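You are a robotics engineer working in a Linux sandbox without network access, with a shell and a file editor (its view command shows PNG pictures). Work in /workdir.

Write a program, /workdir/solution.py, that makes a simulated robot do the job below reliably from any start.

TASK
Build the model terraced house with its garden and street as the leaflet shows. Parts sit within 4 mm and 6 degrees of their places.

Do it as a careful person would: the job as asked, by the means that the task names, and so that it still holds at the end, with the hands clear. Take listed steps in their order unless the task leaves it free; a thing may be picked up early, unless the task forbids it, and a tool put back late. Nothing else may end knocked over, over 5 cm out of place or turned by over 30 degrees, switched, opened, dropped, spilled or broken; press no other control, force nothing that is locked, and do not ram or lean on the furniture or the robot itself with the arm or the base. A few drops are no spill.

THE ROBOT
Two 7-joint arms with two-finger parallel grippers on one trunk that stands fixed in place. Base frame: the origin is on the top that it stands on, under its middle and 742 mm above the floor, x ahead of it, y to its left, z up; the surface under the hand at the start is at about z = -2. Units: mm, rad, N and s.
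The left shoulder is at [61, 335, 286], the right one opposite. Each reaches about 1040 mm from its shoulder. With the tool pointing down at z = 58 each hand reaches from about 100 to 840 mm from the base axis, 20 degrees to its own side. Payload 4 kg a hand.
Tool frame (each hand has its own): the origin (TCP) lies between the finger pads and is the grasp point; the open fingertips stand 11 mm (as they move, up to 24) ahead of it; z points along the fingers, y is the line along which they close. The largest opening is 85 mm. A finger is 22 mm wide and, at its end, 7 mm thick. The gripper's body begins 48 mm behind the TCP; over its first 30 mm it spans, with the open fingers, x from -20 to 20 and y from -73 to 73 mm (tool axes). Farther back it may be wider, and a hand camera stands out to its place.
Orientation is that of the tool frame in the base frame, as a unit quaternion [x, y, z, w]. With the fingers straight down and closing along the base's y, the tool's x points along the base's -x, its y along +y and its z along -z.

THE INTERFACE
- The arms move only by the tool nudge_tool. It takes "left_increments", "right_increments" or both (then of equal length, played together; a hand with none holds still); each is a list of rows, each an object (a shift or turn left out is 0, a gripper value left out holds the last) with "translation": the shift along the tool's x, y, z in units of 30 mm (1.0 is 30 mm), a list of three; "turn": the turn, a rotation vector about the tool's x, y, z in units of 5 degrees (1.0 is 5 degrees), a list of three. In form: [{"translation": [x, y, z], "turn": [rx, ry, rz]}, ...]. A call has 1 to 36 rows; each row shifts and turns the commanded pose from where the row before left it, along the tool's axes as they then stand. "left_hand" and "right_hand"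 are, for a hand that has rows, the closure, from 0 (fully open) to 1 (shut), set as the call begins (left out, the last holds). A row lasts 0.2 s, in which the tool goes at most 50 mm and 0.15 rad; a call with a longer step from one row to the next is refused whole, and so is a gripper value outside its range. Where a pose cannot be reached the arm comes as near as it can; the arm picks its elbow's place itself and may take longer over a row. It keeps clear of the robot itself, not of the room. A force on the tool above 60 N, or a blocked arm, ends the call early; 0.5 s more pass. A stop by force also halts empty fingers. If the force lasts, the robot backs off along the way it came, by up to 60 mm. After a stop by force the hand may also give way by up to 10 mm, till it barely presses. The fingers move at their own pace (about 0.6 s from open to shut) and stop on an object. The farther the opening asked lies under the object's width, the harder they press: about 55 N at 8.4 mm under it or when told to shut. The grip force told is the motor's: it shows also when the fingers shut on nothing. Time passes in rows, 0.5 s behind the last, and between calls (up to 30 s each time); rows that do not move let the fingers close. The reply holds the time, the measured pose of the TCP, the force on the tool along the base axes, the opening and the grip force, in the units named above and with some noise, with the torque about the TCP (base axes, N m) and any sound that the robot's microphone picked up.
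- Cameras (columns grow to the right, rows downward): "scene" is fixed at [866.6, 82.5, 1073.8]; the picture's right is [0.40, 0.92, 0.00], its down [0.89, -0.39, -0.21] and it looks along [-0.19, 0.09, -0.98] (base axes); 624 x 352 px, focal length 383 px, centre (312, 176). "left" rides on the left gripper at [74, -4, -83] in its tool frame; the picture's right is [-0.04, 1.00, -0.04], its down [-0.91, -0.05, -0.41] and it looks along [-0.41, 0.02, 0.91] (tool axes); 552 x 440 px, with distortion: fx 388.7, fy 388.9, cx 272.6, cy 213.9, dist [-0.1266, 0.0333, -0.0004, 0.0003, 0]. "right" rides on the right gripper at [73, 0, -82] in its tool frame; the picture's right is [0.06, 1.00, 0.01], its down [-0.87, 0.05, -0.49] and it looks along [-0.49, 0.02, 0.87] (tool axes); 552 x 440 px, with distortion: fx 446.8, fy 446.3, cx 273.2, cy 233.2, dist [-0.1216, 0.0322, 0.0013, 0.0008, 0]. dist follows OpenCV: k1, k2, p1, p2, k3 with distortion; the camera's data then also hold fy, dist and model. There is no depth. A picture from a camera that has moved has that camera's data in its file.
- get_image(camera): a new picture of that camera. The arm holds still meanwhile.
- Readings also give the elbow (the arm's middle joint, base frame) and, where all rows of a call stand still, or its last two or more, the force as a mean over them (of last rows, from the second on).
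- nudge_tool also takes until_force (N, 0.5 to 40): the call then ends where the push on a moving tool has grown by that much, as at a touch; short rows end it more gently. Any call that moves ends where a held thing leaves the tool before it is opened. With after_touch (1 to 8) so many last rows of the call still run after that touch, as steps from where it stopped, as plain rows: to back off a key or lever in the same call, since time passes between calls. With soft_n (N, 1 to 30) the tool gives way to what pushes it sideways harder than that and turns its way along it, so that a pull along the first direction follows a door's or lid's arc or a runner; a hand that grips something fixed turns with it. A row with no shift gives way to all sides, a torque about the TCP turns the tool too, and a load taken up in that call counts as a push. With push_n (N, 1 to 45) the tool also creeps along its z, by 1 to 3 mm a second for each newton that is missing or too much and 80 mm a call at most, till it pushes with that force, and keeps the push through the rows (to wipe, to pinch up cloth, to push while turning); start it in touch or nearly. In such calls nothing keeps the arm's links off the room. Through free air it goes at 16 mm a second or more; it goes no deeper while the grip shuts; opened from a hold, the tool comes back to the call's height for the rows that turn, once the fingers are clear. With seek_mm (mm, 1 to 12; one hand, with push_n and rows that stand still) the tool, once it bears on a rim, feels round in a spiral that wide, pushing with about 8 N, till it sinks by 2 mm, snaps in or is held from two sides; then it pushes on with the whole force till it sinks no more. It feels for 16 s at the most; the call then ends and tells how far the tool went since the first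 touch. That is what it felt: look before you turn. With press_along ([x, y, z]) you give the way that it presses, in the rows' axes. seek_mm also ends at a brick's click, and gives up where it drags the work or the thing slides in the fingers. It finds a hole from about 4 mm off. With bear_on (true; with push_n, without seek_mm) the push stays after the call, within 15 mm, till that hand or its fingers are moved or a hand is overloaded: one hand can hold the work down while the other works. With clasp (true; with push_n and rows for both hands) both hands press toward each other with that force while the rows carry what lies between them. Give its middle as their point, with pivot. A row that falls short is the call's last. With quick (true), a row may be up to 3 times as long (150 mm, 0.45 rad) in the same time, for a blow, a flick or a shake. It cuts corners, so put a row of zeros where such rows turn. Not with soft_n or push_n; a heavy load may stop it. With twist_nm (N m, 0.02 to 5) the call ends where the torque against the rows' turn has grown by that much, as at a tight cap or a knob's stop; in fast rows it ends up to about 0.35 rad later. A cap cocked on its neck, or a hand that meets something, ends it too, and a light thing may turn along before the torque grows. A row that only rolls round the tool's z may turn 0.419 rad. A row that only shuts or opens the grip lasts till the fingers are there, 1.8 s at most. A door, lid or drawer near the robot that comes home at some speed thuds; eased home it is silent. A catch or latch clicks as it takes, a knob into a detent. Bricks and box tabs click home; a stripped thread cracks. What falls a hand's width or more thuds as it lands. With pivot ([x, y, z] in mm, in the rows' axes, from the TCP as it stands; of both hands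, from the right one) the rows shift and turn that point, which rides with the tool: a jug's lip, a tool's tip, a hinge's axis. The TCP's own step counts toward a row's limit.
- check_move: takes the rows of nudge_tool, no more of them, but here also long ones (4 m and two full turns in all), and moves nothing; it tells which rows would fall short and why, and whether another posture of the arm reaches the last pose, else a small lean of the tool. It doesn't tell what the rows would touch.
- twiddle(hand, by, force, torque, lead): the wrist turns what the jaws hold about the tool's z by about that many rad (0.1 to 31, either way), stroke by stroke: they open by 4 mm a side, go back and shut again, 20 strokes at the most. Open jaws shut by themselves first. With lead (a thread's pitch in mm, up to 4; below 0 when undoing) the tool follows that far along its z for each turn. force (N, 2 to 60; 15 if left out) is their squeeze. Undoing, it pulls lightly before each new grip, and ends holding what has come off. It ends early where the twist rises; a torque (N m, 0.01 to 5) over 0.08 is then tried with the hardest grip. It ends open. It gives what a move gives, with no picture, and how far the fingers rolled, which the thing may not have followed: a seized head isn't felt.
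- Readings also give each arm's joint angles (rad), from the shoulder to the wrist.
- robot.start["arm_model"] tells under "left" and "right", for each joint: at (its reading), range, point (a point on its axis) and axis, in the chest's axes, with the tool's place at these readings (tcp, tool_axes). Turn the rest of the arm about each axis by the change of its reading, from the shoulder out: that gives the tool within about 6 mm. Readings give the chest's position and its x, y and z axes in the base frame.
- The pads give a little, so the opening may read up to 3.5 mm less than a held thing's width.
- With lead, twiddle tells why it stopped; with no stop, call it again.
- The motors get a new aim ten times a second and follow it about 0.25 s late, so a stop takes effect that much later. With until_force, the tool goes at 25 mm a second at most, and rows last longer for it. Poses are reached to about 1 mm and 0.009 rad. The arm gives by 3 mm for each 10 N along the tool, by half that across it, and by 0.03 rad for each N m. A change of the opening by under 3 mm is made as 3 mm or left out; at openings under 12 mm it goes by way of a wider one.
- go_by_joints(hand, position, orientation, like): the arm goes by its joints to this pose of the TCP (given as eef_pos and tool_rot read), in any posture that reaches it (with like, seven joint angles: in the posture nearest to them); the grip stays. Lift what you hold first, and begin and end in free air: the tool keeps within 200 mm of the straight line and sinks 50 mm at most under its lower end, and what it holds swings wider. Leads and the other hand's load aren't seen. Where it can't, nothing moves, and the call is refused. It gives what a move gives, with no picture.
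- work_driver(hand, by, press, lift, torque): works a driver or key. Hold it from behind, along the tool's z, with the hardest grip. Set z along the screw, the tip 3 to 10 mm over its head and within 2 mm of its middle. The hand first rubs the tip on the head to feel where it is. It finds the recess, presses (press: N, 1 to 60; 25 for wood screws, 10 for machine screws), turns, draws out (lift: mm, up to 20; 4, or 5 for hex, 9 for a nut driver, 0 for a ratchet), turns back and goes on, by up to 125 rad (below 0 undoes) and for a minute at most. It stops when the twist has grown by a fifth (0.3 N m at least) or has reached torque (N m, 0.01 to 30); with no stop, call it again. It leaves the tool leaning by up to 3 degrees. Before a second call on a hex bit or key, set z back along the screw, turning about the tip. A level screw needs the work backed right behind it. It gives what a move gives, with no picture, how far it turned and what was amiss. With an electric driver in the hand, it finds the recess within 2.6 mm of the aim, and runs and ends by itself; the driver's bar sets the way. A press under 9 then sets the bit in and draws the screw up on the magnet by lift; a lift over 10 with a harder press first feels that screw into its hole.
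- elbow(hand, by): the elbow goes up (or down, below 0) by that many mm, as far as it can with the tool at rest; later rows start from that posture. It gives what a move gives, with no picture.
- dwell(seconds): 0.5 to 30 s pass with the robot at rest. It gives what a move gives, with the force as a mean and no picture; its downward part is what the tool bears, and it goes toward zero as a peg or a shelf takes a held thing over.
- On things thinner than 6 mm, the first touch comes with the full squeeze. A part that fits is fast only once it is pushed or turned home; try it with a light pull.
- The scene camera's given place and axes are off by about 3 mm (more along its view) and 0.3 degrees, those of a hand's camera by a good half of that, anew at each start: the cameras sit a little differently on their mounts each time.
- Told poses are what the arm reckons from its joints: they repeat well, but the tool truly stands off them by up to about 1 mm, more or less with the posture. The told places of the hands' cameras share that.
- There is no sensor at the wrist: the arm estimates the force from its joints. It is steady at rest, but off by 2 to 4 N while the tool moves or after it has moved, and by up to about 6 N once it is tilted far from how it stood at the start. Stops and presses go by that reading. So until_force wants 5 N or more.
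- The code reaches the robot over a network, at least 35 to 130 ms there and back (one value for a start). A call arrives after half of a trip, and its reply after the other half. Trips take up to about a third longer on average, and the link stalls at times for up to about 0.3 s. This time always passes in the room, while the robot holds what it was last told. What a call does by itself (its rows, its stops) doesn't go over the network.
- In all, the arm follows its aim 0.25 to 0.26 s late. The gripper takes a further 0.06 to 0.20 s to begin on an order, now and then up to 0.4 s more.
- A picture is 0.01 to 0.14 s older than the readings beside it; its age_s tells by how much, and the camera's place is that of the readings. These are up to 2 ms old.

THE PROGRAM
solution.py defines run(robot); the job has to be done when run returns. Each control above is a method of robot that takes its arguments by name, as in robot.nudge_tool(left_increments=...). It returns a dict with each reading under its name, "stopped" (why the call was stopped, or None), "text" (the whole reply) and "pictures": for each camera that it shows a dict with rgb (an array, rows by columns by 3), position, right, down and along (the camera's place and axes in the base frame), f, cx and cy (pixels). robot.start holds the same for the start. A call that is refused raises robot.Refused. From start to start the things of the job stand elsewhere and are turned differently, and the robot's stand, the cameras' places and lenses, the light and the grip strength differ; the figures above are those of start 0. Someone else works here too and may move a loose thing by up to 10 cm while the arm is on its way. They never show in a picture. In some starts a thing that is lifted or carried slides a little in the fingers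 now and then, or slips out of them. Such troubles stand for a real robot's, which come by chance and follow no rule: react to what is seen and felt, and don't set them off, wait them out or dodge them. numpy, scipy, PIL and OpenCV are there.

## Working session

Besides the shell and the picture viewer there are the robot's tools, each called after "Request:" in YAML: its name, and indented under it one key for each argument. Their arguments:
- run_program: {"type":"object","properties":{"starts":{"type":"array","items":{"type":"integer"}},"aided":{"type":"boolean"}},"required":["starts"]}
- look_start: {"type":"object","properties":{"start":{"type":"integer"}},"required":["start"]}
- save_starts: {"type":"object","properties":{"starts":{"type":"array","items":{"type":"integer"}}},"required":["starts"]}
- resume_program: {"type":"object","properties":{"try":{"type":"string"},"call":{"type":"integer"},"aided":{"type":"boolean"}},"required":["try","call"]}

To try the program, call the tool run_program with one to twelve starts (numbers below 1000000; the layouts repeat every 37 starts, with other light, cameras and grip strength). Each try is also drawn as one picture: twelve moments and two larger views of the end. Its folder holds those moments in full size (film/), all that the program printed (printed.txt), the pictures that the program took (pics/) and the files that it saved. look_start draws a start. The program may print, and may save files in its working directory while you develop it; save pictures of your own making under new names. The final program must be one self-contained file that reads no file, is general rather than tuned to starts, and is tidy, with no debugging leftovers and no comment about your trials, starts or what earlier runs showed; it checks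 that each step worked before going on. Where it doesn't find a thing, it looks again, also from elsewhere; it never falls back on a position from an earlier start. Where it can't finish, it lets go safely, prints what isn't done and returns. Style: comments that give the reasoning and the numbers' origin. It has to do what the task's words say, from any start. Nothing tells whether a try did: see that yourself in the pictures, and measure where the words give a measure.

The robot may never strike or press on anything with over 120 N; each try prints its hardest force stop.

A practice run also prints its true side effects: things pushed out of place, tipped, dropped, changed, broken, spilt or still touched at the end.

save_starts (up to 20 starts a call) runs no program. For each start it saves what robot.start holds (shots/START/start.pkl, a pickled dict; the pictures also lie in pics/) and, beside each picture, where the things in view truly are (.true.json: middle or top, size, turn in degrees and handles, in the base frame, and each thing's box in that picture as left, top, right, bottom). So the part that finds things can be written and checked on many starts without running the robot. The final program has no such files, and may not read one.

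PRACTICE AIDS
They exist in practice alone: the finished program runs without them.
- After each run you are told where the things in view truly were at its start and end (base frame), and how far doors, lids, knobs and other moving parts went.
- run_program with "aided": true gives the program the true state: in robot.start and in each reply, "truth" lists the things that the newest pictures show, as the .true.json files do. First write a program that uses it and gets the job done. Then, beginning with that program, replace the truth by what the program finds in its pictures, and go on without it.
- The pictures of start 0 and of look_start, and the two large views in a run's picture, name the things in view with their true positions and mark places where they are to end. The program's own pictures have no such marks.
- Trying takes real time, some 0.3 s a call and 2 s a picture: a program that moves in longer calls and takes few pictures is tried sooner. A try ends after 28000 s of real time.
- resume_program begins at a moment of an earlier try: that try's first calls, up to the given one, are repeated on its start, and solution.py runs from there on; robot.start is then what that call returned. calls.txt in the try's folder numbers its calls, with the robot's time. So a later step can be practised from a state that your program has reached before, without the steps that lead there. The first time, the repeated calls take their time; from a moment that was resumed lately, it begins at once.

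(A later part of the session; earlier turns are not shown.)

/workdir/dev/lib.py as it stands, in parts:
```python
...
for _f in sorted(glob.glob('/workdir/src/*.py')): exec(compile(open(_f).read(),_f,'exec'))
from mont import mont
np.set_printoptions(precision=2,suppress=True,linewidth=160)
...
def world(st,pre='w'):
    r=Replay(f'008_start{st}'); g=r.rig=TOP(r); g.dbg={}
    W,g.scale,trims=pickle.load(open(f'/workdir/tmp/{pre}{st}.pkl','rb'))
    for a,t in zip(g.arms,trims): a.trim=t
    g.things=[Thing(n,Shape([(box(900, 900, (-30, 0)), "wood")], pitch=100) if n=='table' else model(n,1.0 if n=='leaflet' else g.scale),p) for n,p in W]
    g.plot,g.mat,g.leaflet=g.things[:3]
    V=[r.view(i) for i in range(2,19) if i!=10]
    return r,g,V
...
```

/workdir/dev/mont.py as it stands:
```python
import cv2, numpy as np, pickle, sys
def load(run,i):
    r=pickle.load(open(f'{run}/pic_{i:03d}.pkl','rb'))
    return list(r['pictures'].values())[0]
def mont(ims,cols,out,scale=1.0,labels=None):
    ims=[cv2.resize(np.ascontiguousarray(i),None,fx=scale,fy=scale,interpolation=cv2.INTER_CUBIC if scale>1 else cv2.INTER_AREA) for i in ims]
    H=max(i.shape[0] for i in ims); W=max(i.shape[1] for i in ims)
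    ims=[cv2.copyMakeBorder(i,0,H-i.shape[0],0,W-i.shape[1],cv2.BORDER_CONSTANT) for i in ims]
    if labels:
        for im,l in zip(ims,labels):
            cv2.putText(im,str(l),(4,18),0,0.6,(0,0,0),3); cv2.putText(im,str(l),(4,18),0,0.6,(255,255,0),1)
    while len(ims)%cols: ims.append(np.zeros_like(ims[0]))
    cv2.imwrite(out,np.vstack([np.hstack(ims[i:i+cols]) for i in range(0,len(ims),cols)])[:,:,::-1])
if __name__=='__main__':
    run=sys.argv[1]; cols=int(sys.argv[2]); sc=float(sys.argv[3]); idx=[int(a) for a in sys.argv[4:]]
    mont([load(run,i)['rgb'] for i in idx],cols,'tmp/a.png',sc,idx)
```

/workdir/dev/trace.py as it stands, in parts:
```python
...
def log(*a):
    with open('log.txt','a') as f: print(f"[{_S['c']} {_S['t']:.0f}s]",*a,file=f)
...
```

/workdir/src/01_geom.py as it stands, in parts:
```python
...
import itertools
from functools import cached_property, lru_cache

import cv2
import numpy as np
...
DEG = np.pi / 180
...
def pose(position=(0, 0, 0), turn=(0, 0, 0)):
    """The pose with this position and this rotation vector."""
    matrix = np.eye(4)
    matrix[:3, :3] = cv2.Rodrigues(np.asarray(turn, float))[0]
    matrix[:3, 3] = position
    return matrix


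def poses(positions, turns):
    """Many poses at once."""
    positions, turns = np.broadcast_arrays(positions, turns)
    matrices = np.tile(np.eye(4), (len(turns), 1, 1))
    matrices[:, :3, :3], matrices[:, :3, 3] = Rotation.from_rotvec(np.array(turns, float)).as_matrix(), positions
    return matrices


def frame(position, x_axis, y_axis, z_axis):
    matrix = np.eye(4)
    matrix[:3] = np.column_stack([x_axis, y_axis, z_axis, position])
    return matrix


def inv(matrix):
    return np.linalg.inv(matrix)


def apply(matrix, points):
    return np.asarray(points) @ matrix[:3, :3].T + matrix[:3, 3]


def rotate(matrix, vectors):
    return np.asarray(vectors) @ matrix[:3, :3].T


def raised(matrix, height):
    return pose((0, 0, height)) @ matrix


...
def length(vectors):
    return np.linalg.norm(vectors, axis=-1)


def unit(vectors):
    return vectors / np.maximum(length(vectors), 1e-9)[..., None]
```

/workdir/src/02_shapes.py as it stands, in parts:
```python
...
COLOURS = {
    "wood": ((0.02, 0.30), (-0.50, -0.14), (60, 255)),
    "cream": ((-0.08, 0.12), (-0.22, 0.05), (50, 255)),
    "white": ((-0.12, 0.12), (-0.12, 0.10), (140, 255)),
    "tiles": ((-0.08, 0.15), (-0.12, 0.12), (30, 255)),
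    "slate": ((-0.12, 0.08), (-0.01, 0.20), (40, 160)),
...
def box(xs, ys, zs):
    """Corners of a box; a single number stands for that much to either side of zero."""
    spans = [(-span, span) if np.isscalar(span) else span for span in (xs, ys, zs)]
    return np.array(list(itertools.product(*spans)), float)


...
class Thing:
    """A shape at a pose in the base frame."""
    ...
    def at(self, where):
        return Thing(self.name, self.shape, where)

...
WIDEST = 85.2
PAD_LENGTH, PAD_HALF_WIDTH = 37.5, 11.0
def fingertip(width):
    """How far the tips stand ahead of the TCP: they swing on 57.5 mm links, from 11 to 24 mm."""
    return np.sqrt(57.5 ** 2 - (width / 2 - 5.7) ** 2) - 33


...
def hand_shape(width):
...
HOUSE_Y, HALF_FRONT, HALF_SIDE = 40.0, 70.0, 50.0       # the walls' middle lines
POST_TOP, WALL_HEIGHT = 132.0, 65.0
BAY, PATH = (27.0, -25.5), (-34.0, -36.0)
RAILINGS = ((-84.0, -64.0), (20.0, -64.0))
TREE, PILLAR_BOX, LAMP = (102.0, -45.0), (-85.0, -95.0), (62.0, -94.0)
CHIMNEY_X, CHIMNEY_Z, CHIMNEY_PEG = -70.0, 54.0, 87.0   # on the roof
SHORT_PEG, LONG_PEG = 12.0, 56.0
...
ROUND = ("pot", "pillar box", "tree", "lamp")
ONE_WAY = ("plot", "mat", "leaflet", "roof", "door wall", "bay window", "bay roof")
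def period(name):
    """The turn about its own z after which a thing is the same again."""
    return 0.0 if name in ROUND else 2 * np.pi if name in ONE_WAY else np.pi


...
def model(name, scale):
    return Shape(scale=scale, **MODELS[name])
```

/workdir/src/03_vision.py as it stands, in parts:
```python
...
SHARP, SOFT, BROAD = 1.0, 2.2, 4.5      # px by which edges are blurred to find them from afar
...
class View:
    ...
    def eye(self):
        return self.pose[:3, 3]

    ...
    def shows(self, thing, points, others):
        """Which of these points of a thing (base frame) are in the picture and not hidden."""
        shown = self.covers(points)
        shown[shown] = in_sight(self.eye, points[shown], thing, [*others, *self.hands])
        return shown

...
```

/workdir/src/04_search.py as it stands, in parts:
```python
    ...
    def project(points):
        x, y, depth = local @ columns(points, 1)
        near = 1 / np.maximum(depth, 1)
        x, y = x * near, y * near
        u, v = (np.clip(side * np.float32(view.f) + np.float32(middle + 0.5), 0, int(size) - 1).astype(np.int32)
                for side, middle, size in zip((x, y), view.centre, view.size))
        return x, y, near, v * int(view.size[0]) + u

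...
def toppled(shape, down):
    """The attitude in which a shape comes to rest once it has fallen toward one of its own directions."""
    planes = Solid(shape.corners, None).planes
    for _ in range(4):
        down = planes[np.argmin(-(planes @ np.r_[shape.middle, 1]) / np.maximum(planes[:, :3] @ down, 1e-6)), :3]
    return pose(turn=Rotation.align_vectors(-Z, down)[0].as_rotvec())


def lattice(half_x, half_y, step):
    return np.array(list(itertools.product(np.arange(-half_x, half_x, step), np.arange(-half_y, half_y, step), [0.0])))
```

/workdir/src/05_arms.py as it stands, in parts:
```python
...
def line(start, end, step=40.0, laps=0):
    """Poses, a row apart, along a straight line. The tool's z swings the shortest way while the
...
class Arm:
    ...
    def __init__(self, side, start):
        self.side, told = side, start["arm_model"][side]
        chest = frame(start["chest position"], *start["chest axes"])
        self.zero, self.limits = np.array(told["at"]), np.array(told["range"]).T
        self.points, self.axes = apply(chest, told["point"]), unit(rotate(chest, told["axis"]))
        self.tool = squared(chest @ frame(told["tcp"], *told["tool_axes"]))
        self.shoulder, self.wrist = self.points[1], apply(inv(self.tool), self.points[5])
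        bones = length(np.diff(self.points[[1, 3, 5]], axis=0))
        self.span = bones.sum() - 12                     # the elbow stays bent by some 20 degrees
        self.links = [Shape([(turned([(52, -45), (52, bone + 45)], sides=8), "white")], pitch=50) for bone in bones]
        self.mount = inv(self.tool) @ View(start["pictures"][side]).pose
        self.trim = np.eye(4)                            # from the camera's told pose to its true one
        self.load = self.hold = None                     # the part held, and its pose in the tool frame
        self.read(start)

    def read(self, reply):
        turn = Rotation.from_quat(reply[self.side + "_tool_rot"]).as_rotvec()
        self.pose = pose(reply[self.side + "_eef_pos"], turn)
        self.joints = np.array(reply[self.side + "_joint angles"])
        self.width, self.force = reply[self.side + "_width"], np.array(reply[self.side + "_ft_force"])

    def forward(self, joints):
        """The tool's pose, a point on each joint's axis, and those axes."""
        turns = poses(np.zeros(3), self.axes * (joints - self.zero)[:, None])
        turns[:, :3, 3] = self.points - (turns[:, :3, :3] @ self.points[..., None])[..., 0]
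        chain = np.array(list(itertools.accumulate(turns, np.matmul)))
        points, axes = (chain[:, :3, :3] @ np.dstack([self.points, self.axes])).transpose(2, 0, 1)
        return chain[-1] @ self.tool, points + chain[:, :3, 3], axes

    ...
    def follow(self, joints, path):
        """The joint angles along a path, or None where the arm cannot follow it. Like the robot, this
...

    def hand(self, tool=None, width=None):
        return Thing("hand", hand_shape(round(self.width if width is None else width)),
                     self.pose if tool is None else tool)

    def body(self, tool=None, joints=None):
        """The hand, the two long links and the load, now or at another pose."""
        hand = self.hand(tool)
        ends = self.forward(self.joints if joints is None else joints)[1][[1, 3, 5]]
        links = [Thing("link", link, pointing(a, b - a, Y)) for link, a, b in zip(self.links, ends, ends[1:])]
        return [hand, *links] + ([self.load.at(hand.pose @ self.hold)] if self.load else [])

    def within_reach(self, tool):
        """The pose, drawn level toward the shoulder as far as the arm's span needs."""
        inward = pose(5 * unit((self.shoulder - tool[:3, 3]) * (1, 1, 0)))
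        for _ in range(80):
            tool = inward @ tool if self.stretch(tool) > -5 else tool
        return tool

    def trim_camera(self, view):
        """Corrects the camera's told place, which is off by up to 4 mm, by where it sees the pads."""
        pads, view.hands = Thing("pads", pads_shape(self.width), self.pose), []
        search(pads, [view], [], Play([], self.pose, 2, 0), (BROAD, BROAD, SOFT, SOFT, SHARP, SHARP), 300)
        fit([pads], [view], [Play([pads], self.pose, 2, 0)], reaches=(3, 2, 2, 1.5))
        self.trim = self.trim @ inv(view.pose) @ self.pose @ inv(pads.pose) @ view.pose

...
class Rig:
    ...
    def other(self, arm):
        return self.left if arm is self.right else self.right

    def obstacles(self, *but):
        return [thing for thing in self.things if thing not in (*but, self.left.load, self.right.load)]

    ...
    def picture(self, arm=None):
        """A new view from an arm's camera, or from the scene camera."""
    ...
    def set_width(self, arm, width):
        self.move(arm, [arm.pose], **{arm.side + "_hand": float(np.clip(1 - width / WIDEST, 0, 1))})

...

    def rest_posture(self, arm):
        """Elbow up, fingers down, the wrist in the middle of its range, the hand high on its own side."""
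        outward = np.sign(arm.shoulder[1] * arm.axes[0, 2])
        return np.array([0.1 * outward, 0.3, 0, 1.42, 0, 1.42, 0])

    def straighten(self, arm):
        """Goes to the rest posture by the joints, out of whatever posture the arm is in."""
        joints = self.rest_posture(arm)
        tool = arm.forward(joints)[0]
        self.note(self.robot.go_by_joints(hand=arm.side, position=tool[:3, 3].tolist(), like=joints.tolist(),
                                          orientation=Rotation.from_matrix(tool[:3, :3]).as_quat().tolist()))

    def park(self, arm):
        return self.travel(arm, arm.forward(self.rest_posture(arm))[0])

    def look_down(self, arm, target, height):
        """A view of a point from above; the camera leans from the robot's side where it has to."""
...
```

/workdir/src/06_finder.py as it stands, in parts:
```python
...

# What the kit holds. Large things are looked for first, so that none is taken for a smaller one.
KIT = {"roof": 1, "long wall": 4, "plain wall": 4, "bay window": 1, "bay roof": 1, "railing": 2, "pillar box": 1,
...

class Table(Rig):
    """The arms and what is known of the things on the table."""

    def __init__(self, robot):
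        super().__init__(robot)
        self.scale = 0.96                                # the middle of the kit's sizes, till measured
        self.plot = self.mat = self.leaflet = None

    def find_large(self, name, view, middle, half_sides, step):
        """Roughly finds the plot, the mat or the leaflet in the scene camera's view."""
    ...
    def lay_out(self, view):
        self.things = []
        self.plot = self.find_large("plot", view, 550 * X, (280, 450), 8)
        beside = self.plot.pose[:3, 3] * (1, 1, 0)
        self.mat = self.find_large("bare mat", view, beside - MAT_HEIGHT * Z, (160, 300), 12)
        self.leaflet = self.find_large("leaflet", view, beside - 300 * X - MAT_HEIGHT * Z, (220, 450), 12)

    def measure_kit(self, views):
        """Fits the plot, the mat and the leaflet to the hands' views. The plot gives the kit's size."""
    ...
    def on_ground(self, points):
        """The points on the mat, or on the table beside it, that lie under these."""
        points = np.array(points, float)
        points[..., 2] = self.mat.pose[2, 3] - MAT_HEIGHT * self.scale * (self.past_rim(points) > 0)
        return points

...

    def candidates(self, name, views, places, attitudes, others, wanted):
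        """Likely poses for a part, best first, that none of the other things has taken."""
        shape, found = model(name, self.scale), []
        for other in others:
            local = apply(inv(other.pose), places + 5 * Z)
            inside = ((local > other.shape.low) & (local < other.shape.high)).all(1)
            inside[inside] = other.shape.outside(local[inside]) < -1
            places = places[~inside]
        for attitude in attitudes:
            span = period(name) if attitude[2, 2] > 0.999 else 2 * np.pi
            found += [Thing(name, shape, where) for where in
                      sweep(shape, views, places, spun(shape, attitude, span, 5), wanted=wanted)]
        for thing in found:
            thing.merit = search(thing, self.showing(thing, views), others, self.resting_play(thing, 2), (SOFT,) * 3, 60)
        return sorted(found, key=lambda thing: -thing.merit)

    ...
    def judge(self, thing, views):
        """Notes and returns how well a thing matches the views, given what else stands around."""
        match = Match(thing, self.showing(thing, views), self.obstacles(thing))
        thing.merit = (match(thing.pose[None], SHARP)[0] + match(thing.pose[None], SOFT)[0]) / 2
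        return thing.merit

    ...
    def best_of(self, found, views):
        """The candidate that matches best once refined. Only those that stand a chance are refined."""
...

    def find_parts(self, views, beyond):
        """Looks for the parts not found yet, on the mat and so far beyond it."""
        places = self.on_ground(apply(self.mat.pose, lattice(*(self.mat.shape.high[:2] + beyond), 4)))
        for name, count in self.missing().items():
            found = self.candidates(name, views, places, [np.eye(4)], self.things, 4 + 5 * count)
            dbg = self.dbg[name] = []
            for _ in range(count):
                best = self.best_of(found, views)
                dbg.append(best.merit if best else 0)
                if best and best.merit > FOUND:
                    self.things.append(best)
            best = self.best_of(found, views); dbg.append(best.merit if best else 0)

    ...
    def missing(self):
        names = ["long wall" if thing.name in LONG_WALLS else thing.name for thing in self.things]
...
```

View /workdir/tmp/a.png

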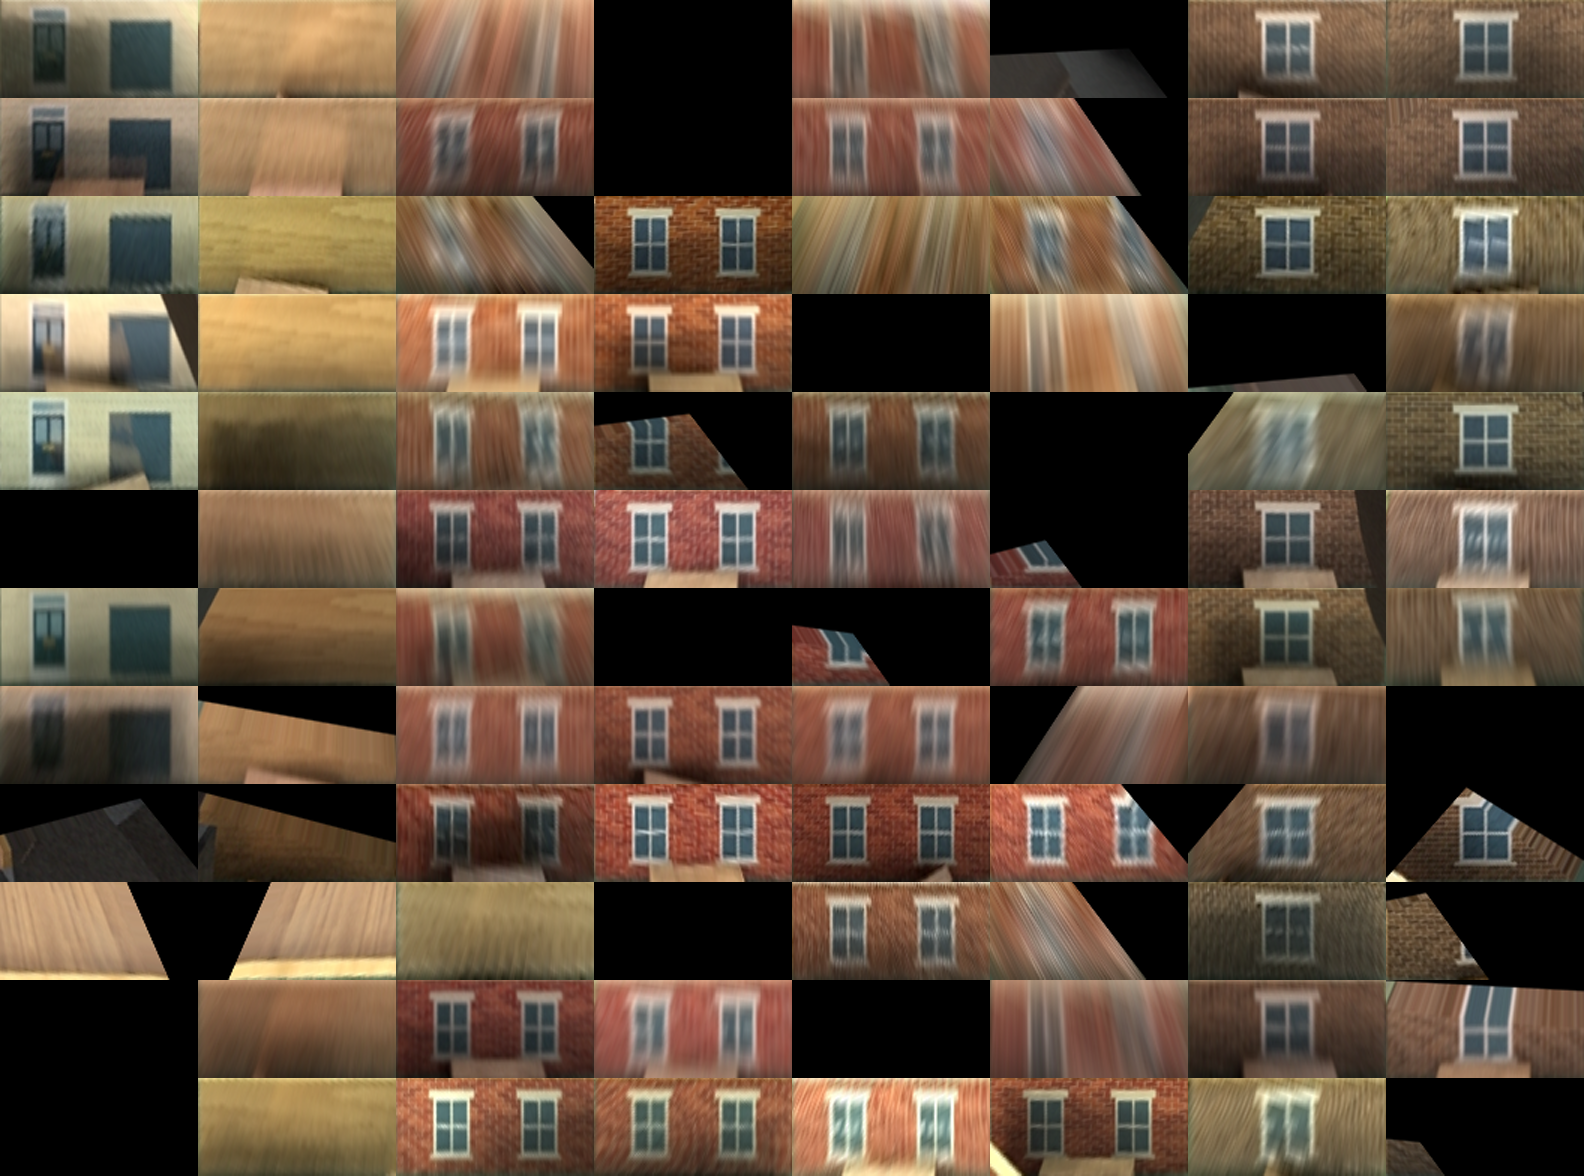

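```bash
cd /workdir && export OMP_NUM_THREADS=1 && python3 - <<'E'
p='src/06_finder.py'; s=open(p).read()
a=s.index('    def find_parts('); 
s=s[:a]+'''    def find_parts(self, views, places, fallen=False):
        """Looks at these places for the parts that are missing: standing, or else lying or leaning."""
        for name in dict.fromkeys(self.missing):
            count = self.missing.count(name)
            found = self.candidates(name, views, self.on_ground(places),
                                    fallen_attitudes(name) if fallen else [np.eye(4)], 4 if fallen else 4 + 7 * count)
            for _ in range(count):
                best = self.best_of(found, views)
                if best and best.merit > FOUND:
                    self.things.append(best)
                    self.missing.remove(name)

    def tell_walls_apart(self, views):
        """Names the long walls, and finds the door wall's front, by where their panes are."""
        walls = [thing for thing in self.things if thing.name == "long wall"]

        def evidence(wall, name, turn):
            # Against any wall and in any light, a pane's log(blue / red) is higher by 0.3 or more.
            # This is how much of that ratio's variance such panes would explain.
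            named, total = Thing(name, model(name, self.scale), wall.pose @ pose(turn=turn * Z)), 0.0
            shape, spots = named.shape, apply(named.pose, named.shape.spots)
            for view in views:
                area = (rotate(named.pose, shape.spot_normals * Y) * unit(view.eye - spots)).sum(1)
                shown = (area > 0.05) & view.shows(named, spots, self.obstacles(wall))
                if shown.sum() > 20:
                    u, v = view.project(spots[shown])[0].round().astype(int).T
                    blue = np.log(view.rgb[v, u] + 10.0) @ (-1, 0, 1)
                    panes = 0.3 * (shape.spot_colours[shown] == list(COLOURS).index("glass"))
                    total += area[shown].sum() * (blue.var() - (blue - panes).var())
            return total, turn

        readings = [{name: max(evidence(wall, name, turn) for turn in (0, np.pi)) for name in set(LONG_WALLS)}
                    for wall in walls]
        log("walls", [np.array([r[n][0] for n in LONG_WALLS[:3]]) for r in readings])
        names = max(itertools.permutations(LONG_WALLS),
                    key=lambda names: sum(reading[name][0] for reading, name in zip(readings, names)))
        for wall, reading, name in zip(walls, readings, names):
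            wall.name, wall.shape = name, model(name, self.scale)
            wall.pose = wall.pose @ pose(turn=reading[name][1] * Z)

    def look_over(self, wider):
        """Views of the whole mat in three staggered rows, so that no line of sight repeats."""
        views = []
        for arm in (self.right, self.left):
            ways = np.sign(apply(inv(self.mat.pose), arm.shoulder + 2 * Y * arm.shoulder))    # to this arm's corner
            for x, y in ((430, 160), (260, 170), (90, 150), (130, 0), (300, 20), (450, 10),
                         (410, -130), (240, -120), (70, -135)):
                views.append(self.look_down(arm, apply(self.mat.pose, ways * (x, y, 0) * (1 + wider)), 335 * (1 + wider)))
            self.park(arm)
        return [view for view in views if view]

    def survey(self):
        """Finds the plot, the mat, the leaflet and every part."""
        for arm in (self.right, self.left):
            self.straighten(arm)
            self.set_width(arm, 50)
            arm.trim_camera(self.picture(arm))
            self.set_width(arm, WIDEST)
        for wider in (0, 0.1, 0.2):
            self.lay_out(self.picture())
            views = self.look_over(wider)
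            self.measure_kit(views)
            self.missing = [name for name, (count, _) in KIT.items() for _ in range(count)]
            self.find_parts(views, apply(self.mat.pose, lattice(*(self.mat.shape.high[:2] + 100 + 400 * wider), 4)))
            log("survey", self.scale, self.missing, [(t.name, t.middle, round(t.merit, 2)) for t in self.things])
            if not self.missing:
                break
        self.tell_walls_apart(views)
'''
a=s.index('# What the kit holds'); b=s.index('class Table')
s=s[:a]+'''# How many of each part the kit holds, and how well such a part usually matches its model. Large
# things are looked for first, so that none is taken for a smaller one.
KIT = {"roof": (1, 0.55), "long wall": (4, 0.65), "plain wall": (4, 0.6), "bay window": (1, 0.75),
       "bay roof": (1, 0.65), "railing": (2, 0.55), "pillar box": (1, 0.4), "stack": (1, 0.7), "path": (1, 0.6),
       "tree": (1, 0.45), "lamp": (1, 0.28), "pot": (2, 0.6)}
LONG_WALLS = ("door wall", "yard wall", "window wall", "window wall")
FOUND = 0.62                                             # of the usual match; chance gives up to half


def fallen_attitudes(name):
    """How a part may have fallen. A wall may come to lean at any angle on whatever is beside it."""
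    if name.endswith("wall"):
        return [pose(turn=side * angle * DEG * X) for angle in (90, 78, 65, 50, 35, 18)
                for side in ((1, -1) if name in ONE_WAY else (1,))]
    return [toppled(model(name, 1.0), down) for down in ((X,) if name in ROUND else (X, -X, Y, -Y))]


'''+s[b:]
s=s.replace("        self.plot = self.mat = self.leaflet = None\n","        self.plot = self.mat = self.leaflet = None\n        self.missing = []\n")
s=s.replace('''    def candidates(self, name, views, places, attitudes, others, wanted):
        """Likely poses for a part, best first, that none of the other things has taken."""
        shape, found = model(name, self.scale), []''','''    def candidates(self, name, views, places, attitudes, wanted):
        """Likely poses for a part, best first, that none of the other things has taken."""
        shape, others, found = model(name, self.scale), self.obstacles(), []''')
s=s.replace('''        thing.merit = (match(thing.pose[None], SHARP)[0] + match(thing.pose[None], SOFT)[0]) / 2
''','''        usual = KIT.get(thing.name, KIT["long wall"])[1]
        thing.merit = (match(thing.pose[None], SHARP)[0] + match(thing.pose[None], SOFT)[0]) / 2 / usual
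''')
open(p,'w').write(s)
E
cat > src/07_grips.py <<'E'


# ---------------------------------------------------------------------------------------------
# Choosing grips
# ---------------------------------------------------------------------------------------------

def wall_pinches(half):
    return [(Y, box(half, 2, (0, WALL_HEIGHT))), (Z, box(half, 2, (0, WALL_HEIGHT)))]


# Where a part can be pinched: the line along which the fingers close, and the block between them.
PINCHES = {
    **{name: wall_pinches(66.4) for name in LONG_WALLS},
    "plain wall": wall_pinches(46.4),
    "roof": [(Y, box(18, 3, (50, 62)))],
    "bay window": [(X, box(24, (0, 12), (0, 46))), (Y, box(15, 12, (0, 46)))],
    "bay roof": [(X, box(26, (0, 12), (0, 11))), (Y, box(17, (-14, 12), (0, 11)))],
    "path": [(axis, box(13, 21, (0, 10))) for axis in (X, Y)],
    "stack": [(axis, box(11, 20, (0, 24))) for axis in (X, Y)],
    "railing": [(axis, box(34, 6, (0, 11))) for axis in (X, Y)],
    "pot": [(Y, box(3, 7.1, (0, 19)))],
    "pillar box": [(Y, box(3, 10.5, (22, 42)))],
    "tree": [(Y, box(4, 15, (32, 50)))],
    "lamp": [(Y, box(3, 7.5, (70, 84))), (Y, box(2.5, 2.8, (22, 62)))],
}


@lru_cache(maxsize=None)
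def grips(name, scale):
    """All grips on a part: the tool's poses in the part's frame, the openings and how poor each is."""
    found, middle = [], model(name, scale).middle
    for axis, block in PINCHES[name]:
        low, high = block.min(0) * scale, block.max(0) * scale
        width, counts = (high - low) @ axis, np.where(axis, 1, np.ceil(high - low)).astype(int)
        face = low + (high - low) * (np.indices(counts).reshape(3, -1).T + 0.5) / counts    # a point a square mm
        for angle in np.arange(0, 360, 7.5) * DEG:
            along = rotate(pose(turn=angle * axis), Y if axis[2] else -Z)
            axes = frame((low + high) / 2, np.cross(axis, along), axis, along)
            across, _, deep = apply(inv(axes), face).T
            for aside in np.round(across.max()) * np.array([0, 0.2, -0.2, 0.45, -0.45, 0.7, -0.7, 1.1, -1.1]):
                under = np.abs(across - aside) < PAD_HALF_WIDTH
                # The tips stop short of the far side, where the part may rest on something.
                room = np.ptp(deep[under]) - (0 if axis[2] else 0.7)
                for depth in {min(room, 20), min(0.85 * room, 15), min(0.7 * room, 11)}:
                    tip = deep[under].min() - 0.5 + depth
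                    touched = face[under & (deep < tip)]
                    if len(touched) >= 40:
                        lever = length((touched.mean(0) - middle)[:2])
                        poor = 60 / len(touched) + (lever / 30) ** 2 + abs(aside) / 200
                        tool = axes @ pose((aside, 0, tip - fingertip(width)))
                        found += [(tool, width, poor), (tool @ pose(turn=np.pi * Z), width, poor)]
    return tuple(np.array(column) for column in zip(*found))


def symmetries(name):
    return poses(np.zeros(3), np.outer(np.arange(0, 2 * np.pi - 0.01, period(name) or 20 * DEG), Z))


def backed(tool, distance):
    return tool @ pose(-distance * Z)


class Stance(NamedTuple):
    """One way to hold a part: the tool's pose, the part's pose in it, and the opening for the approach."""
    cost: float
    tool: np.ndarray = None
    hold: np.ndarray = None
    width: float = 0.0
    opening: float = 0.0


class Access:
    """The ways in which a hand can come to a part at one pose, hold it and lift it by `rise`."""

    def __init__(self, part, scale, others, rise):
        self.part, self.rise = part, rise
        self.others = [other for other in others if length(other.middle - part.middle) < other.shape.radius + 450]
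        self.grips, self.widths, self.poorness = grips(part.name, scale)
        self.tools = part.pose @ symmetries(part.name) @ self.grips[:, None]
        self.rough, self.crowding = lru_cache(None)(self.rough), lru_cache(None)(self.crowding)

    def rough(self, arm):
        """For each grip and each way round, the cost of leaning and of stretching; no more than the true cost."""
        lean = np.arccos(np.clip(-self.tools[..., 2, 2], -1, 1)) / DEG
        stretch = np.maximum(arm.stretch(backed(self.tools, 30)), arm.stretch(raised(self.tools, self.rise)))
        return np.where((lean < 62) & (stretch < -3), (lean / 50) ** 2 + (np.maximum(stretch + 40, 0) / 60) ** 2, np.inf)

    def crowding(self, grip, way):
        """The cost of the narrowest gap round the hand as it comes and goes, and the opening to come with."""
        tool, width, best = self.tools[grip, way], self.widths[grip], (np.inf, 0.0)
        shut = Thing("hand", hand_shape(round(width + 1)), tool)
        if shut.gap(self.others, 1) < 0.7 or shut.gap([self.part], 0) < -0.3:
            return best
        lifted = 7.0
        for height in np.arange(5, self.rise, 14):
            lifted = shut.at(raised(tool, height)).gap(self.others, lifted)
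        for spare in (16, 8) if lifted > 1.5 else ():
            opening, gap = min(width + spare, WIDEST), lifted
            for distance in (5, 15, 30, 45):
                gap = Thing("hand", hand_shape(round(opening)), backed(tool, distance)).gap(self.others, gap)
            if gap > 1.5:
                best = min(best, (((7 - gap) / 4) ** 2 + (16 - spare) / 50, opening))
        return best

    def stance(self, arm, grip, limit=np.inf):
        """The best way round for this arm and grip, if it costs under the limit."""
        best, rough = Stance(limit), self.rough(arm)[grip]
        for way in np.argsort(rough):
            if rough[way] >= best.cost - 0.03:
                break
            crowding, opening = self.crowding(grip, way)
            if rough[way] + crowding < best.cost:
                tool = self.tools[grip, way]
                cost = rough[way] + crowding + arm.strain([raised(tool, self.rise), tool], self.others)
                if cost < best.cost:
                    best = Stance(cost, tool, inv(self.grips[grip]), self.widths[grip], opening)
        return best if best.cost < limit else Stance(np.inf)


def best_grip(arms, *accesses):
    """The arm, and its stances with one grip, that serve all these accesses best; or None."""
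    poorness, best, least = accesses[0].poorness, None, np.inf
    bounds = np.array([poorness + sum(access.rough(arm).min(1) for access in accesses) for arm in arms])
    for side, grip in zip(*np.unravel_index(np.argsort(bounds, axis=None), bounds.shape)):
        if bounds[side, grip] >= least - 0.1:
            break
        cost, stances = poorness[grip], []
        for access in accesses:
            stances.append(access.stance(arms[side], grip, least - cost))
            cost += stances[-1].cost
            if cost >= least:
                break
        else:
            best, least = (arms[side], *stances), cost
    return best
E
python3 - <<'E'
p='/workdir/src/01_geom.py'; s=open(p).read()
s=s.replace("from functools import cached_property, lru_cache\n","from functools import cached_property, lru_cache\nfrom typing import NamedTuple\n")
open(p,'w').write(s)
p='/workdir/src/05_arms.py'; s=open(p).read()
s=s.replace('''    def hand(self, tool=None, width=None):''','''    def strain(self, tools, things):
        """A cost for how near the joints come to their limits on the way from rest through these poses;
        infinite if the arm cannot get there or would touch a thing with its links."""
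        rest = self.forward(self.rest)[0]
        for laps in (0, 1, -1):
            path = [self.within_reach(tool) for tool in line(rest, tools[0], laps=laps)[2::3]] + tools
            postures = self.follow(self.rest, path)
            if postures and all(link.gap(things, 25) > 20 for link in self.body(tools[-1], postures[-1])[1:3]):
                ends = np.array(postures[-len(tools):])
                return (max(0.4 - np.minimum(ends - self.limits[0], self.limits[1] - ends).min(), 0) / 0.3) ** 2
        return np.inf

    def hand(self, tool=None, width=None):''')
s=s.replace('''        self.mount = inv(self.tool)''','''        # At rest the elbow is up, the wrist in the middle of its range, the hand high on its own side.
        self.rest = np.array([0.1 * np.sign(self.shoulder[1] * self.axes[0, 2]), 0.3, 0, 1.42, 0, 1.42, 0])
        self.mount = inv(self.tool)''')
a=s.index('    def rest_posture'); b=s.index('    def straighten')
s=s[:a]+s[b:]
s=s.replace('''        joints = self.rest_posture(arm)
        tool = arm.forward(joints)[0]''','''        tool = arm.forward(arm.rest)[0]''').replace("like=joints.tolist()","like=arm.rest.tolist()").replace("arm.forward(self.rest_posture(arm))[0]","arm.forward(arm.rest)[0]")
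open(p,'w').write(s)
E
cat > src/08_build.py <<'E'


# ---------------------------------------------------------------------------------------------
# The build
# ---------------------------------------------------------------------------------------------

class Place(NamedTuple):
    """Where a part goes on the plot or the roof, and the top of the grooves or pegs that take it."""
    name: str
    position: tuple
    entry: float
    host: str = "plot"
    heading: float = 0.0


def storey(height, front, back):
    return [*[Place("plain wall", (side * HALF_FRONT, HOUSE_Y, height), POST_TOP, heading=np.pi / 2) for side in (1, -1)],
            Place(front, (0, HOUSE_Y - HALF_SIDE, height), POST_TOP), Place(back, (0, HOUSE_Y + HALF_SIDE, height), POST_TOP)]


# The leaflet's steps 2 to 10. Of step 3 the path comes first, while there is room beside it.
LEAFLET = [
    *storey(0, "door wall", "yard wall"),
    Place("path", (*PATH, 0), SHORT_PEG),
    Place("bay window", (*BAY, 0), LONG_PEG),
    Place("bay roof", (*BAY, 46), LONG_PEG),
    *storey(WALL_HEIGHT, "window wall", "window wall"),
    Place("roof", (0, HOUSE_Y, POST_TOP - 6), POST_TOP),
    Place("stack", (CHIMNEY_X, 0, CHIMNEY_Z), CHIMNEY_PEG, "roof"),
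    *[Place("pot", (CHIMNEY_X, side, CHIMNEY_Z + 24), CHIMNEY_PEG, "roof") for side in (-11, 11)],
    *[Place("railing", (*where, 0), SHORT_PEG) for where in RAILINGS],
    Place("tree", (*TREE, 0), SHORT_PEG),
    Place("pillar box", (*PILLAR_BOX, 0), SHORT_PEG),
    Place("lamp", (*LAMP, 0), SHORT_PEG),
]
E
cd dev && sed -i 's/^from mont import mont/from mont import mont\nlog=print/' lib.py && cat > p1.py <<'E'
from lib import *
def desc(s): return f"c{s.cost:.2f} lean{np.arccos(min(1,-s.tool[2,2]))/DEG:.0f} o{s.opening-s.width:.0f}"
for st in sys.argv[1:]:
    r,g,V=world(st); g.tell_walls_apart(V); done=[]
    for pl in LEAFLET:
        t0=time.time(); host=[t for t in g.things if t.name==pl.host][0]; goal=host.pose@pose(np.array(pl.position)*g.scale,pl.heading*Z)
        P=[t for t in g.things if t.name==pl.name and t not in done]
        B=Access(P[0].at(goal),g.scale,g.things,(pl.entry-pl.position[2])*g.scale+20); R=[]
        for p in P:
            b=best_grip(g.arms,B,Access(p,g.scale,g.obstacles(p),30))
            if b: R.append((b[1].cost+b[2].cost,p,b))
        if R:
            _,p,(arm,b,a)=min(R,key=lambda x:x[0]); G=inv(a.hold)
            print(st,pl.name,arm.side,f'w{a.width:.0f}',apply(G,fingertip(a.width)*Z).round(),desc(a),'|',desc(b),round(arm.stretch(b.tool)),f'{time.time()-t0:.1f}s')
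        else:
            p=P[0]; print(st,pl.name,'NO DIRECT; place alone:',[bool(best_grip([a],B)) for a in g.arms],'pick alone',[bool(best_grip([a],Access(p,g.scale,g.obstacles(p),30))) for a in g.arms],p.middle,f'{time.time()-t0:.1f}s')
        p.pose=goal; done.append(p)
E
(timeout 500 python3 p1.py 37 > ../tmp/o1 2>&1 & timeout 500 python3 p1.py 48 > ../tmp/o2 2>&1; wait); cat ../tmp/o1 ../tmp/o2
```

```text
walls [array([ -5.94,  17.53, -22.04]), array([0., 0., 0.]), array([ 8.25, -9.53, -0.04]), array([ 0.05, -2.1 ,  0.85])]
37 plain wall left w4 [ 0.  0. 45.] c0.00 lean0 o16 | c0.00 lean0 o16 -252 2.0s
37 plain wall right w4 [ 0.  0. 45.] c0.00 lean0 o16 | c0.00 lean0 o16 -88 0.1s
37 door wall left w4 [-3.  0. 55.] c0.02 lean8 o16 | c0.03 lean8 o16 -167 0.6s
37 yard wall left w4 [ 0.  0. 45.] c0.00 lean0 o16 | c0.00 lean0 o16 -275 0.2s
37 path left w26 [0. 4. 4.] c0.12 lean8 o16 | c0.27 lean8 o16 -113 2.5s
37 bay window left w48 [ 0. -5. 17.] c0.09 lean15 o16 | c1.39 lean15 o16 -100 2.8s
37 bay roof NO DIRECT; place alone: [False, False] pick alone [True, False] [601.08 341.64  10.66] 3.6s
37 plain wall left w4 [ 2.  0. 46.] c0.02 lean8 o16 | c0.02 lean8 o16 -274 0.1s
37 plain wall right w4 [ 0.  0. 45.] c0.00 lean0 o16 | c0.00 lean0 o16 -74 0.0s
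37 window wall left w4 [ 0.  0. 45.] c0.00 lean0 o16 | c0.00 lean0 o16 -169 0.2s
37 window wall right w4 [ 0.  0. 45.] c0.00 lean0 o16 | c0.02 lean0 o16 -59 0.0s
37 roof left w6 [ 0.  0. 51.] c0.00 lean1 o16 | c0.00 lean0 o16 -186 0.1s
37 stack left w22 [0. 0. 9.] c0.00 lean0 o16 | c0.07 lean0 o16 -155 0.6s
37 pot left w14 [0. 0. 4.] c0.00 lean0 o16 | c0.24 lean0 o16 -137 18.3s
37 pot right w14 [2. 0. 2.] c0.08 lean0 o16 | c0.24 lean0 o16 -51 9.8s
37 railing left w12 [15.  0.  2.] c0.06 lean8 o16 | c0.58 lean8 o16 -85 3.7s
37 railing left w67 [0. 6. 3.] c0.02 lean8 o16 | c1.65 lean8 o16 -102 6.6s
37 tree left w30 [-1.  0. 33.] c0.02 lean7 o16 | c0.02 lean8 o16 -184 1.0s
37 pillar box left w21 [ 0.  0. 24.] c0.00 lean0 o16 | c0.00 lean0 o16 -81 0.3s
37 lamp left w15 [ 0.  0. 71.] c0.00 lean0 o16 | c0.00 lean0 o16 -117 4.5s
walls [array([ 10.14, -18.57,  33.74]), array([  8.11, -14.45,  23.53]), array([ 0.  , -2.55, -3.83]), array([ 0.  ,  1.  , -2.48])]
48 plain wall right w4 [ 0.  0. 44.] c0.00 lean0 o16 | c0.00 lean0 o16 -152 0.3s
48 plain wall left w4 [ 2.  0. 45.] c0.02 lean8 o16 | c0.04 lean8 o16 -129 0.1s
48 door wall left w4 [-3.  0. 54.] c0.02 lean8 o16 | c0.04 lean8 o16 -148 0.6s
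48 yard wall right w4 [ 0.  0. 44.] c0.00 lean0 o16 | c0.00 lean0 o16 -119 0.2s
48 path left w25 [0. 4. 4.] c0.04 lean8 o16 | c0.37 lean8 o16 -200 2.4s
48 bay window NO DIRECT; place alone: [True, True] pick alone [True, True] [776.88 285.67  22.72] 5.4s
48 bay roof NO DIRECT; place alone: [False, False] pick alone [True, False] [785.7  353.56   5.74] 3.1s
48 plain wall right w4 [ 0.  0. 44.] c0.00 lean0 o16 | c0.00 lean0 o16 -137 0.1s
48 plain wall right w4 [-2.  0. 45.] c0.02 lean8 o16 | c0.16 lean8 o16 -44 0.0s
48 window wall left w4 [ 0.  0. 44.] c0.00 lean0 o16 | c0.00 lean0 o16 -172 0.2s
48 window wall right w4 [ 0.  0. 44.] c0.00 lean0 o16 | c0.00 lean0 o16 -104 0.0s
48 roof left w6 [ 1.  0. 49.] c0.02 lean6 o16 | c0.02 lean8 o16 -92 0.1s
48 stack left w39 [0. 0. 4.] c0.00 lean0 o16 | c0.00 lean0 o16 -69 0.2s
48 pot left w14 [1. 0. 4.] c0.05 lean8 o16 | c0.25 lean8 o16 -91 20.3s
48 pot right w14 [-4. -0.  7.] c0.02 lean8 o16 | c0.27 lean8 o16 -36 7.4s
48 railing left w12 [15.  0.  4.] c0.02 lean7 o16 | c0.57 lean8 o16 -94 3.9s
48 railing NO DIRECT; place alone: [True, False] pick alone [True, False] [671.47 227.83  16.57] 12.5s
48 tree left w29 [-1.  0. 33.] c0.02 lean8 o16 | c0.02 lean8 o16 -323 0.9s
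48 pillar box left w21 [ 0.  0. 23.] c0.00 lean0 o16 | c0.00 lean0 o16 -156 0.3s
48 lamp left w15 [ 0.  0. 70.] c0.00 lean0 o16 | c0.00 lean0 o16 -273 4.5s
```

```bash
cd /workdir && ls runs/007_start3 | head -40; cat runs/007_start*/log.txt 2>/dev/null | grep -i -E "stop|left the|slip|thud" | cut -c1-330 | grep -v "None" | head -12; sed -n 1,60p dev/e4.py
```

```text
calls.txt
film
film.png
log.txt
pic_000.pkl
pic_001.pkl
pic_002.pkl
pic_003.pkl
pic_004.pkl
pic_005.pkl
pic_006.pkl
pic_007.pkl
pic_008.pkl
pic_009.pkl
pic_010.pkl
pic_011.pkl
pic_012.pkl
pic_013.pkl
pic_014.pkl
pic_015.pkl
pic_016.pkl
pic_017.pkl
pic_018.pkl
pic_019.pkl
pics
printed.txt
solution.py
## plain brick wall put 159.5 w 4.0 50.6 F [-0.6, -1.5, -2.0] stopped in row 1 (right hand): the force on the tool changed by as much as was asked; the commanded pose now lies on the row's line, as far along as the tool got ([0.6, 0.1, -41.4], 91.0, 0)
## plain brick wall lift 111.9 w 0.0 34.0 F [0.3, 0.5, -0.8] stopped in row 3 (right hand): the held thing left the tool; the commanded pose is now the measured one ([-0.6, 3.1, -118.9], -97.0, 0)
stopped in row 3 (right hand): the held thing left the tool; the commanded pose is now the measured one
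## front door wall put 71.5 w 3.7 51.6 F [-0.8, 0.1, 0.5] stopped in row 1 (right hand): the force on the tool changed by as much as was asked; the commanded pose now lies on the row's line, as far along as the tool got ([-0.3, 1.1, -43.6], 97.0, 1)
## plain brick wall put 188.0 w 3.7 51.1 F [-0.9, -1.2, 0.6] stopped in row 1 (right hand): the force on the tool changed by as much as was asked; the commanded pose now lies on the row's line, as far along as the tool got ([-0.5, 0.1, -44.9], -87.0, 0)
## two window wall put 110.8 w 4.0 44.7 F [-2.1, 0.8, 2.3] stopped in row 1 (right hand): the force on the tool changed by as much as was asked; the commanded pose now lies on the row's line, as far along as the tool got ([-0.6, -0.2, -40.0], -90.0, 1)
## plain brick wall put 189.6 w 3.6 44.5 F [-0.5, -0.6, 1.0] stopped in row 1 (right hand): the force on the tool changed by as much as was asked; the commanded pose now lies on the row's line, as far along as the tool got ([-0.4, -0.2, -39.9], -78.0, 0)
## two window wall lift 99.5 w 0.0 50.6 F [-0.3, 0.9, -0.2] stopped in row 3 (right hand): the held thing left the tool; the commanded pose is now the measured one ([1.2, -1.1, -120.4], -94.0, 2)
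stopped in row 3 (right hand): the held thing left the tool; the commanded pose is now the measured one
## slate roof lift 160.8 w 0.0 41.1 F [0.8, 0.0, -0.4] stopped in row 2 (left hand): the held thing left the tool; the commanded pose is now the measured one ([2.5, 0.5, -116.6], 109.0, 0)
stopped in row 2 (left hand): the held thing left the tool; the commanded pose is now the measured one
## two window wall put 76.0 w 4.0 41.7 F [-0.8, -0.7, -0.3] stopped in row 1 (right hand): the force on the tool changed by as much as was asked; the commanded pose now lies on the row's line, as far along as the tool got ([0.4, -0.7, -40.8], 88.0, 0)
def run(robot):
    b=Bot(robot); t0=time.time()
    T=robot.start['truth']; x0,y0,_=T[0]['centre']; z0=T[0]['foot_top_z'][0]
    yawn={'left':0,'right':0}
    def go(h,p,yaw,tilt=0,**k):
        p0,_=b.pose(h); n=int(abs(yaw-yawn[h])//120)+1
        for i in range(1,n+1):
            b.move(h,p0+(np.array(p)-p0)*i/n,down(yawn[h]+(yaw-yawn[h])*i/n,tilt),**k)
        yawn[h]=yaw
    def camat(h,c,yaw,tilt):
        m,_=mount(robot,h); go(h,np.array(c)-down(yaw,tilt)@m,yaw,tilt); b.pic(h)
    go('left',[420,y0+400,290],-180)
    go('right',[420,y0-130,300],-180,-15); b.pic('right')
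    for dx,dy in ((-60,-50),(-60,-190),(-60,-330),(120,-330),(120,-190),(120,-50)):
        camat('right',[x0+dx,y0+dy,340],-180,20)
    go('right',[420,y0-300,260],-180)
    for dx,dy in ((-60,410),(-60,260),(-60,110),(120,110),(120,260),(120,410)):
        camat('left',[x0+dx,y0+dy,340],-180,20)
    go('left',[400,y0+400,260],-180)
    def truth(name,near):
        c=[t for t in b.last.get('truth',[]) if t['name']==name]
        return min(c,key=lambda t:np.linalg.norm(np.array(t['centre'][:2])-near[:2])) if c else None
    def st(tag,h,name):
        p,_=b.pose(h); t=truth(name,p)
        log('##',name,tag,b.last['time_s'],'w',b.last[h+'_width'],b.last[h+'_grasp_force'],'F',b.last[h+'_ft_force'],b.last['stopped'],t and (np.round(t['centre']-p,1).tolist(),t['yaw'],t['tilt']))
    T=b.pic('scene')['truth']
    for t in T[1:]:
        name=t['name']; c=np.array(t['centre']); wall='wall' in name
        h='right' if c[1]<y0-60 else 'left'
        if wall and any('wall' in o['name'] and o is not t and abs(o['centre'][1]-c[1])<60 and abs(o['centre'][0]-c[0])<33 for o in T): continue
        if name in('garden railing','tiled path') or (name=='chimney pot' and c[1]<y0+120) or (not wall and abs(c[1]-y0)<150): continue
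        sh=np.array([61,335 if h=='left' else -335]); az=np.degrees(np.arctan2(*(c[:2]-sh)[::-1]))
        w=4 if wall else 6 if name=='slate roof' else min(t['size'][:2])
        yaw=t['yaw']+(90 if t['size'][0]<t['size'][1] else 0)
        yaw=(yaw-(az-180)+90)%180-90+az-180
        z=t['foot_top_z'][1]+24-min(15,t['size'][2]*0.7)
        if name=='slate roof': z=t['foot_top_z'][0]+66+24-10
        if t['tilt']: continue
        hi=np.r_[sh+(c[:2]-sh)*min(1,600/np.linalg.norm(c[:2]-sh)),215]
        go(h,hi,yaw,hand=1-(w+11)/85.2)
        go(h,[c[0],c[1],z+45],yaw); st('above',h,name)
        t2=truth(name,c)
        if t2 and np.linalg.norm(np.array(t2['centre'])-c)>2:
            log('## MOVED',name,c,t2['centre']); go(h,hi,yaw); continue
        go(h,[c[0],c[1],z+20],yaw)
        go(h,[c[0],c[1],z],yaw,until_force=8); st('down',h,name)
        if b.last['stopped']: go(h,[c[0],c[1],z+80],yaw); go(h,hi,yaw); continue
        b.last=robot.nudge_tool(**{h+'_increments':[{}],h+'_hand':1.0}); st('shut',h,name)
        ok=True
        for tag,p in (('lift',[c[0],c[1],z+80]),('hi',hi),('carry',hi+[-100,0,20]),('back',hi),('low',[c[0],c[1],z+80]),('low2',[c[0],c[1],z+18])):
            go(h,p,yaw); st(tag,h,name)
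            if tag=='lift' and name in ('yard wall','slate roof','bay window','chimney stack'): 
                b.pic(h); b.pic('scene')
            if b.last['stopped'] or b.last[h+'_width']<0.5:
                log('## LOST',b.last['text']); ok=False; b.pic(h); log(b.pic('scene')['truth']); break
        if ok:
            go(h,[c[0],c[1],z],yaw,until_force=8); st('put',h,name)
            b.last=robot.nudge_tool(**{h+'_increments':[{}],h+'_hand':1-(w+11)/85.2})
            go(h,[c[0],c[1],z+80],yaw)
        go(h,hi,yaw)
```

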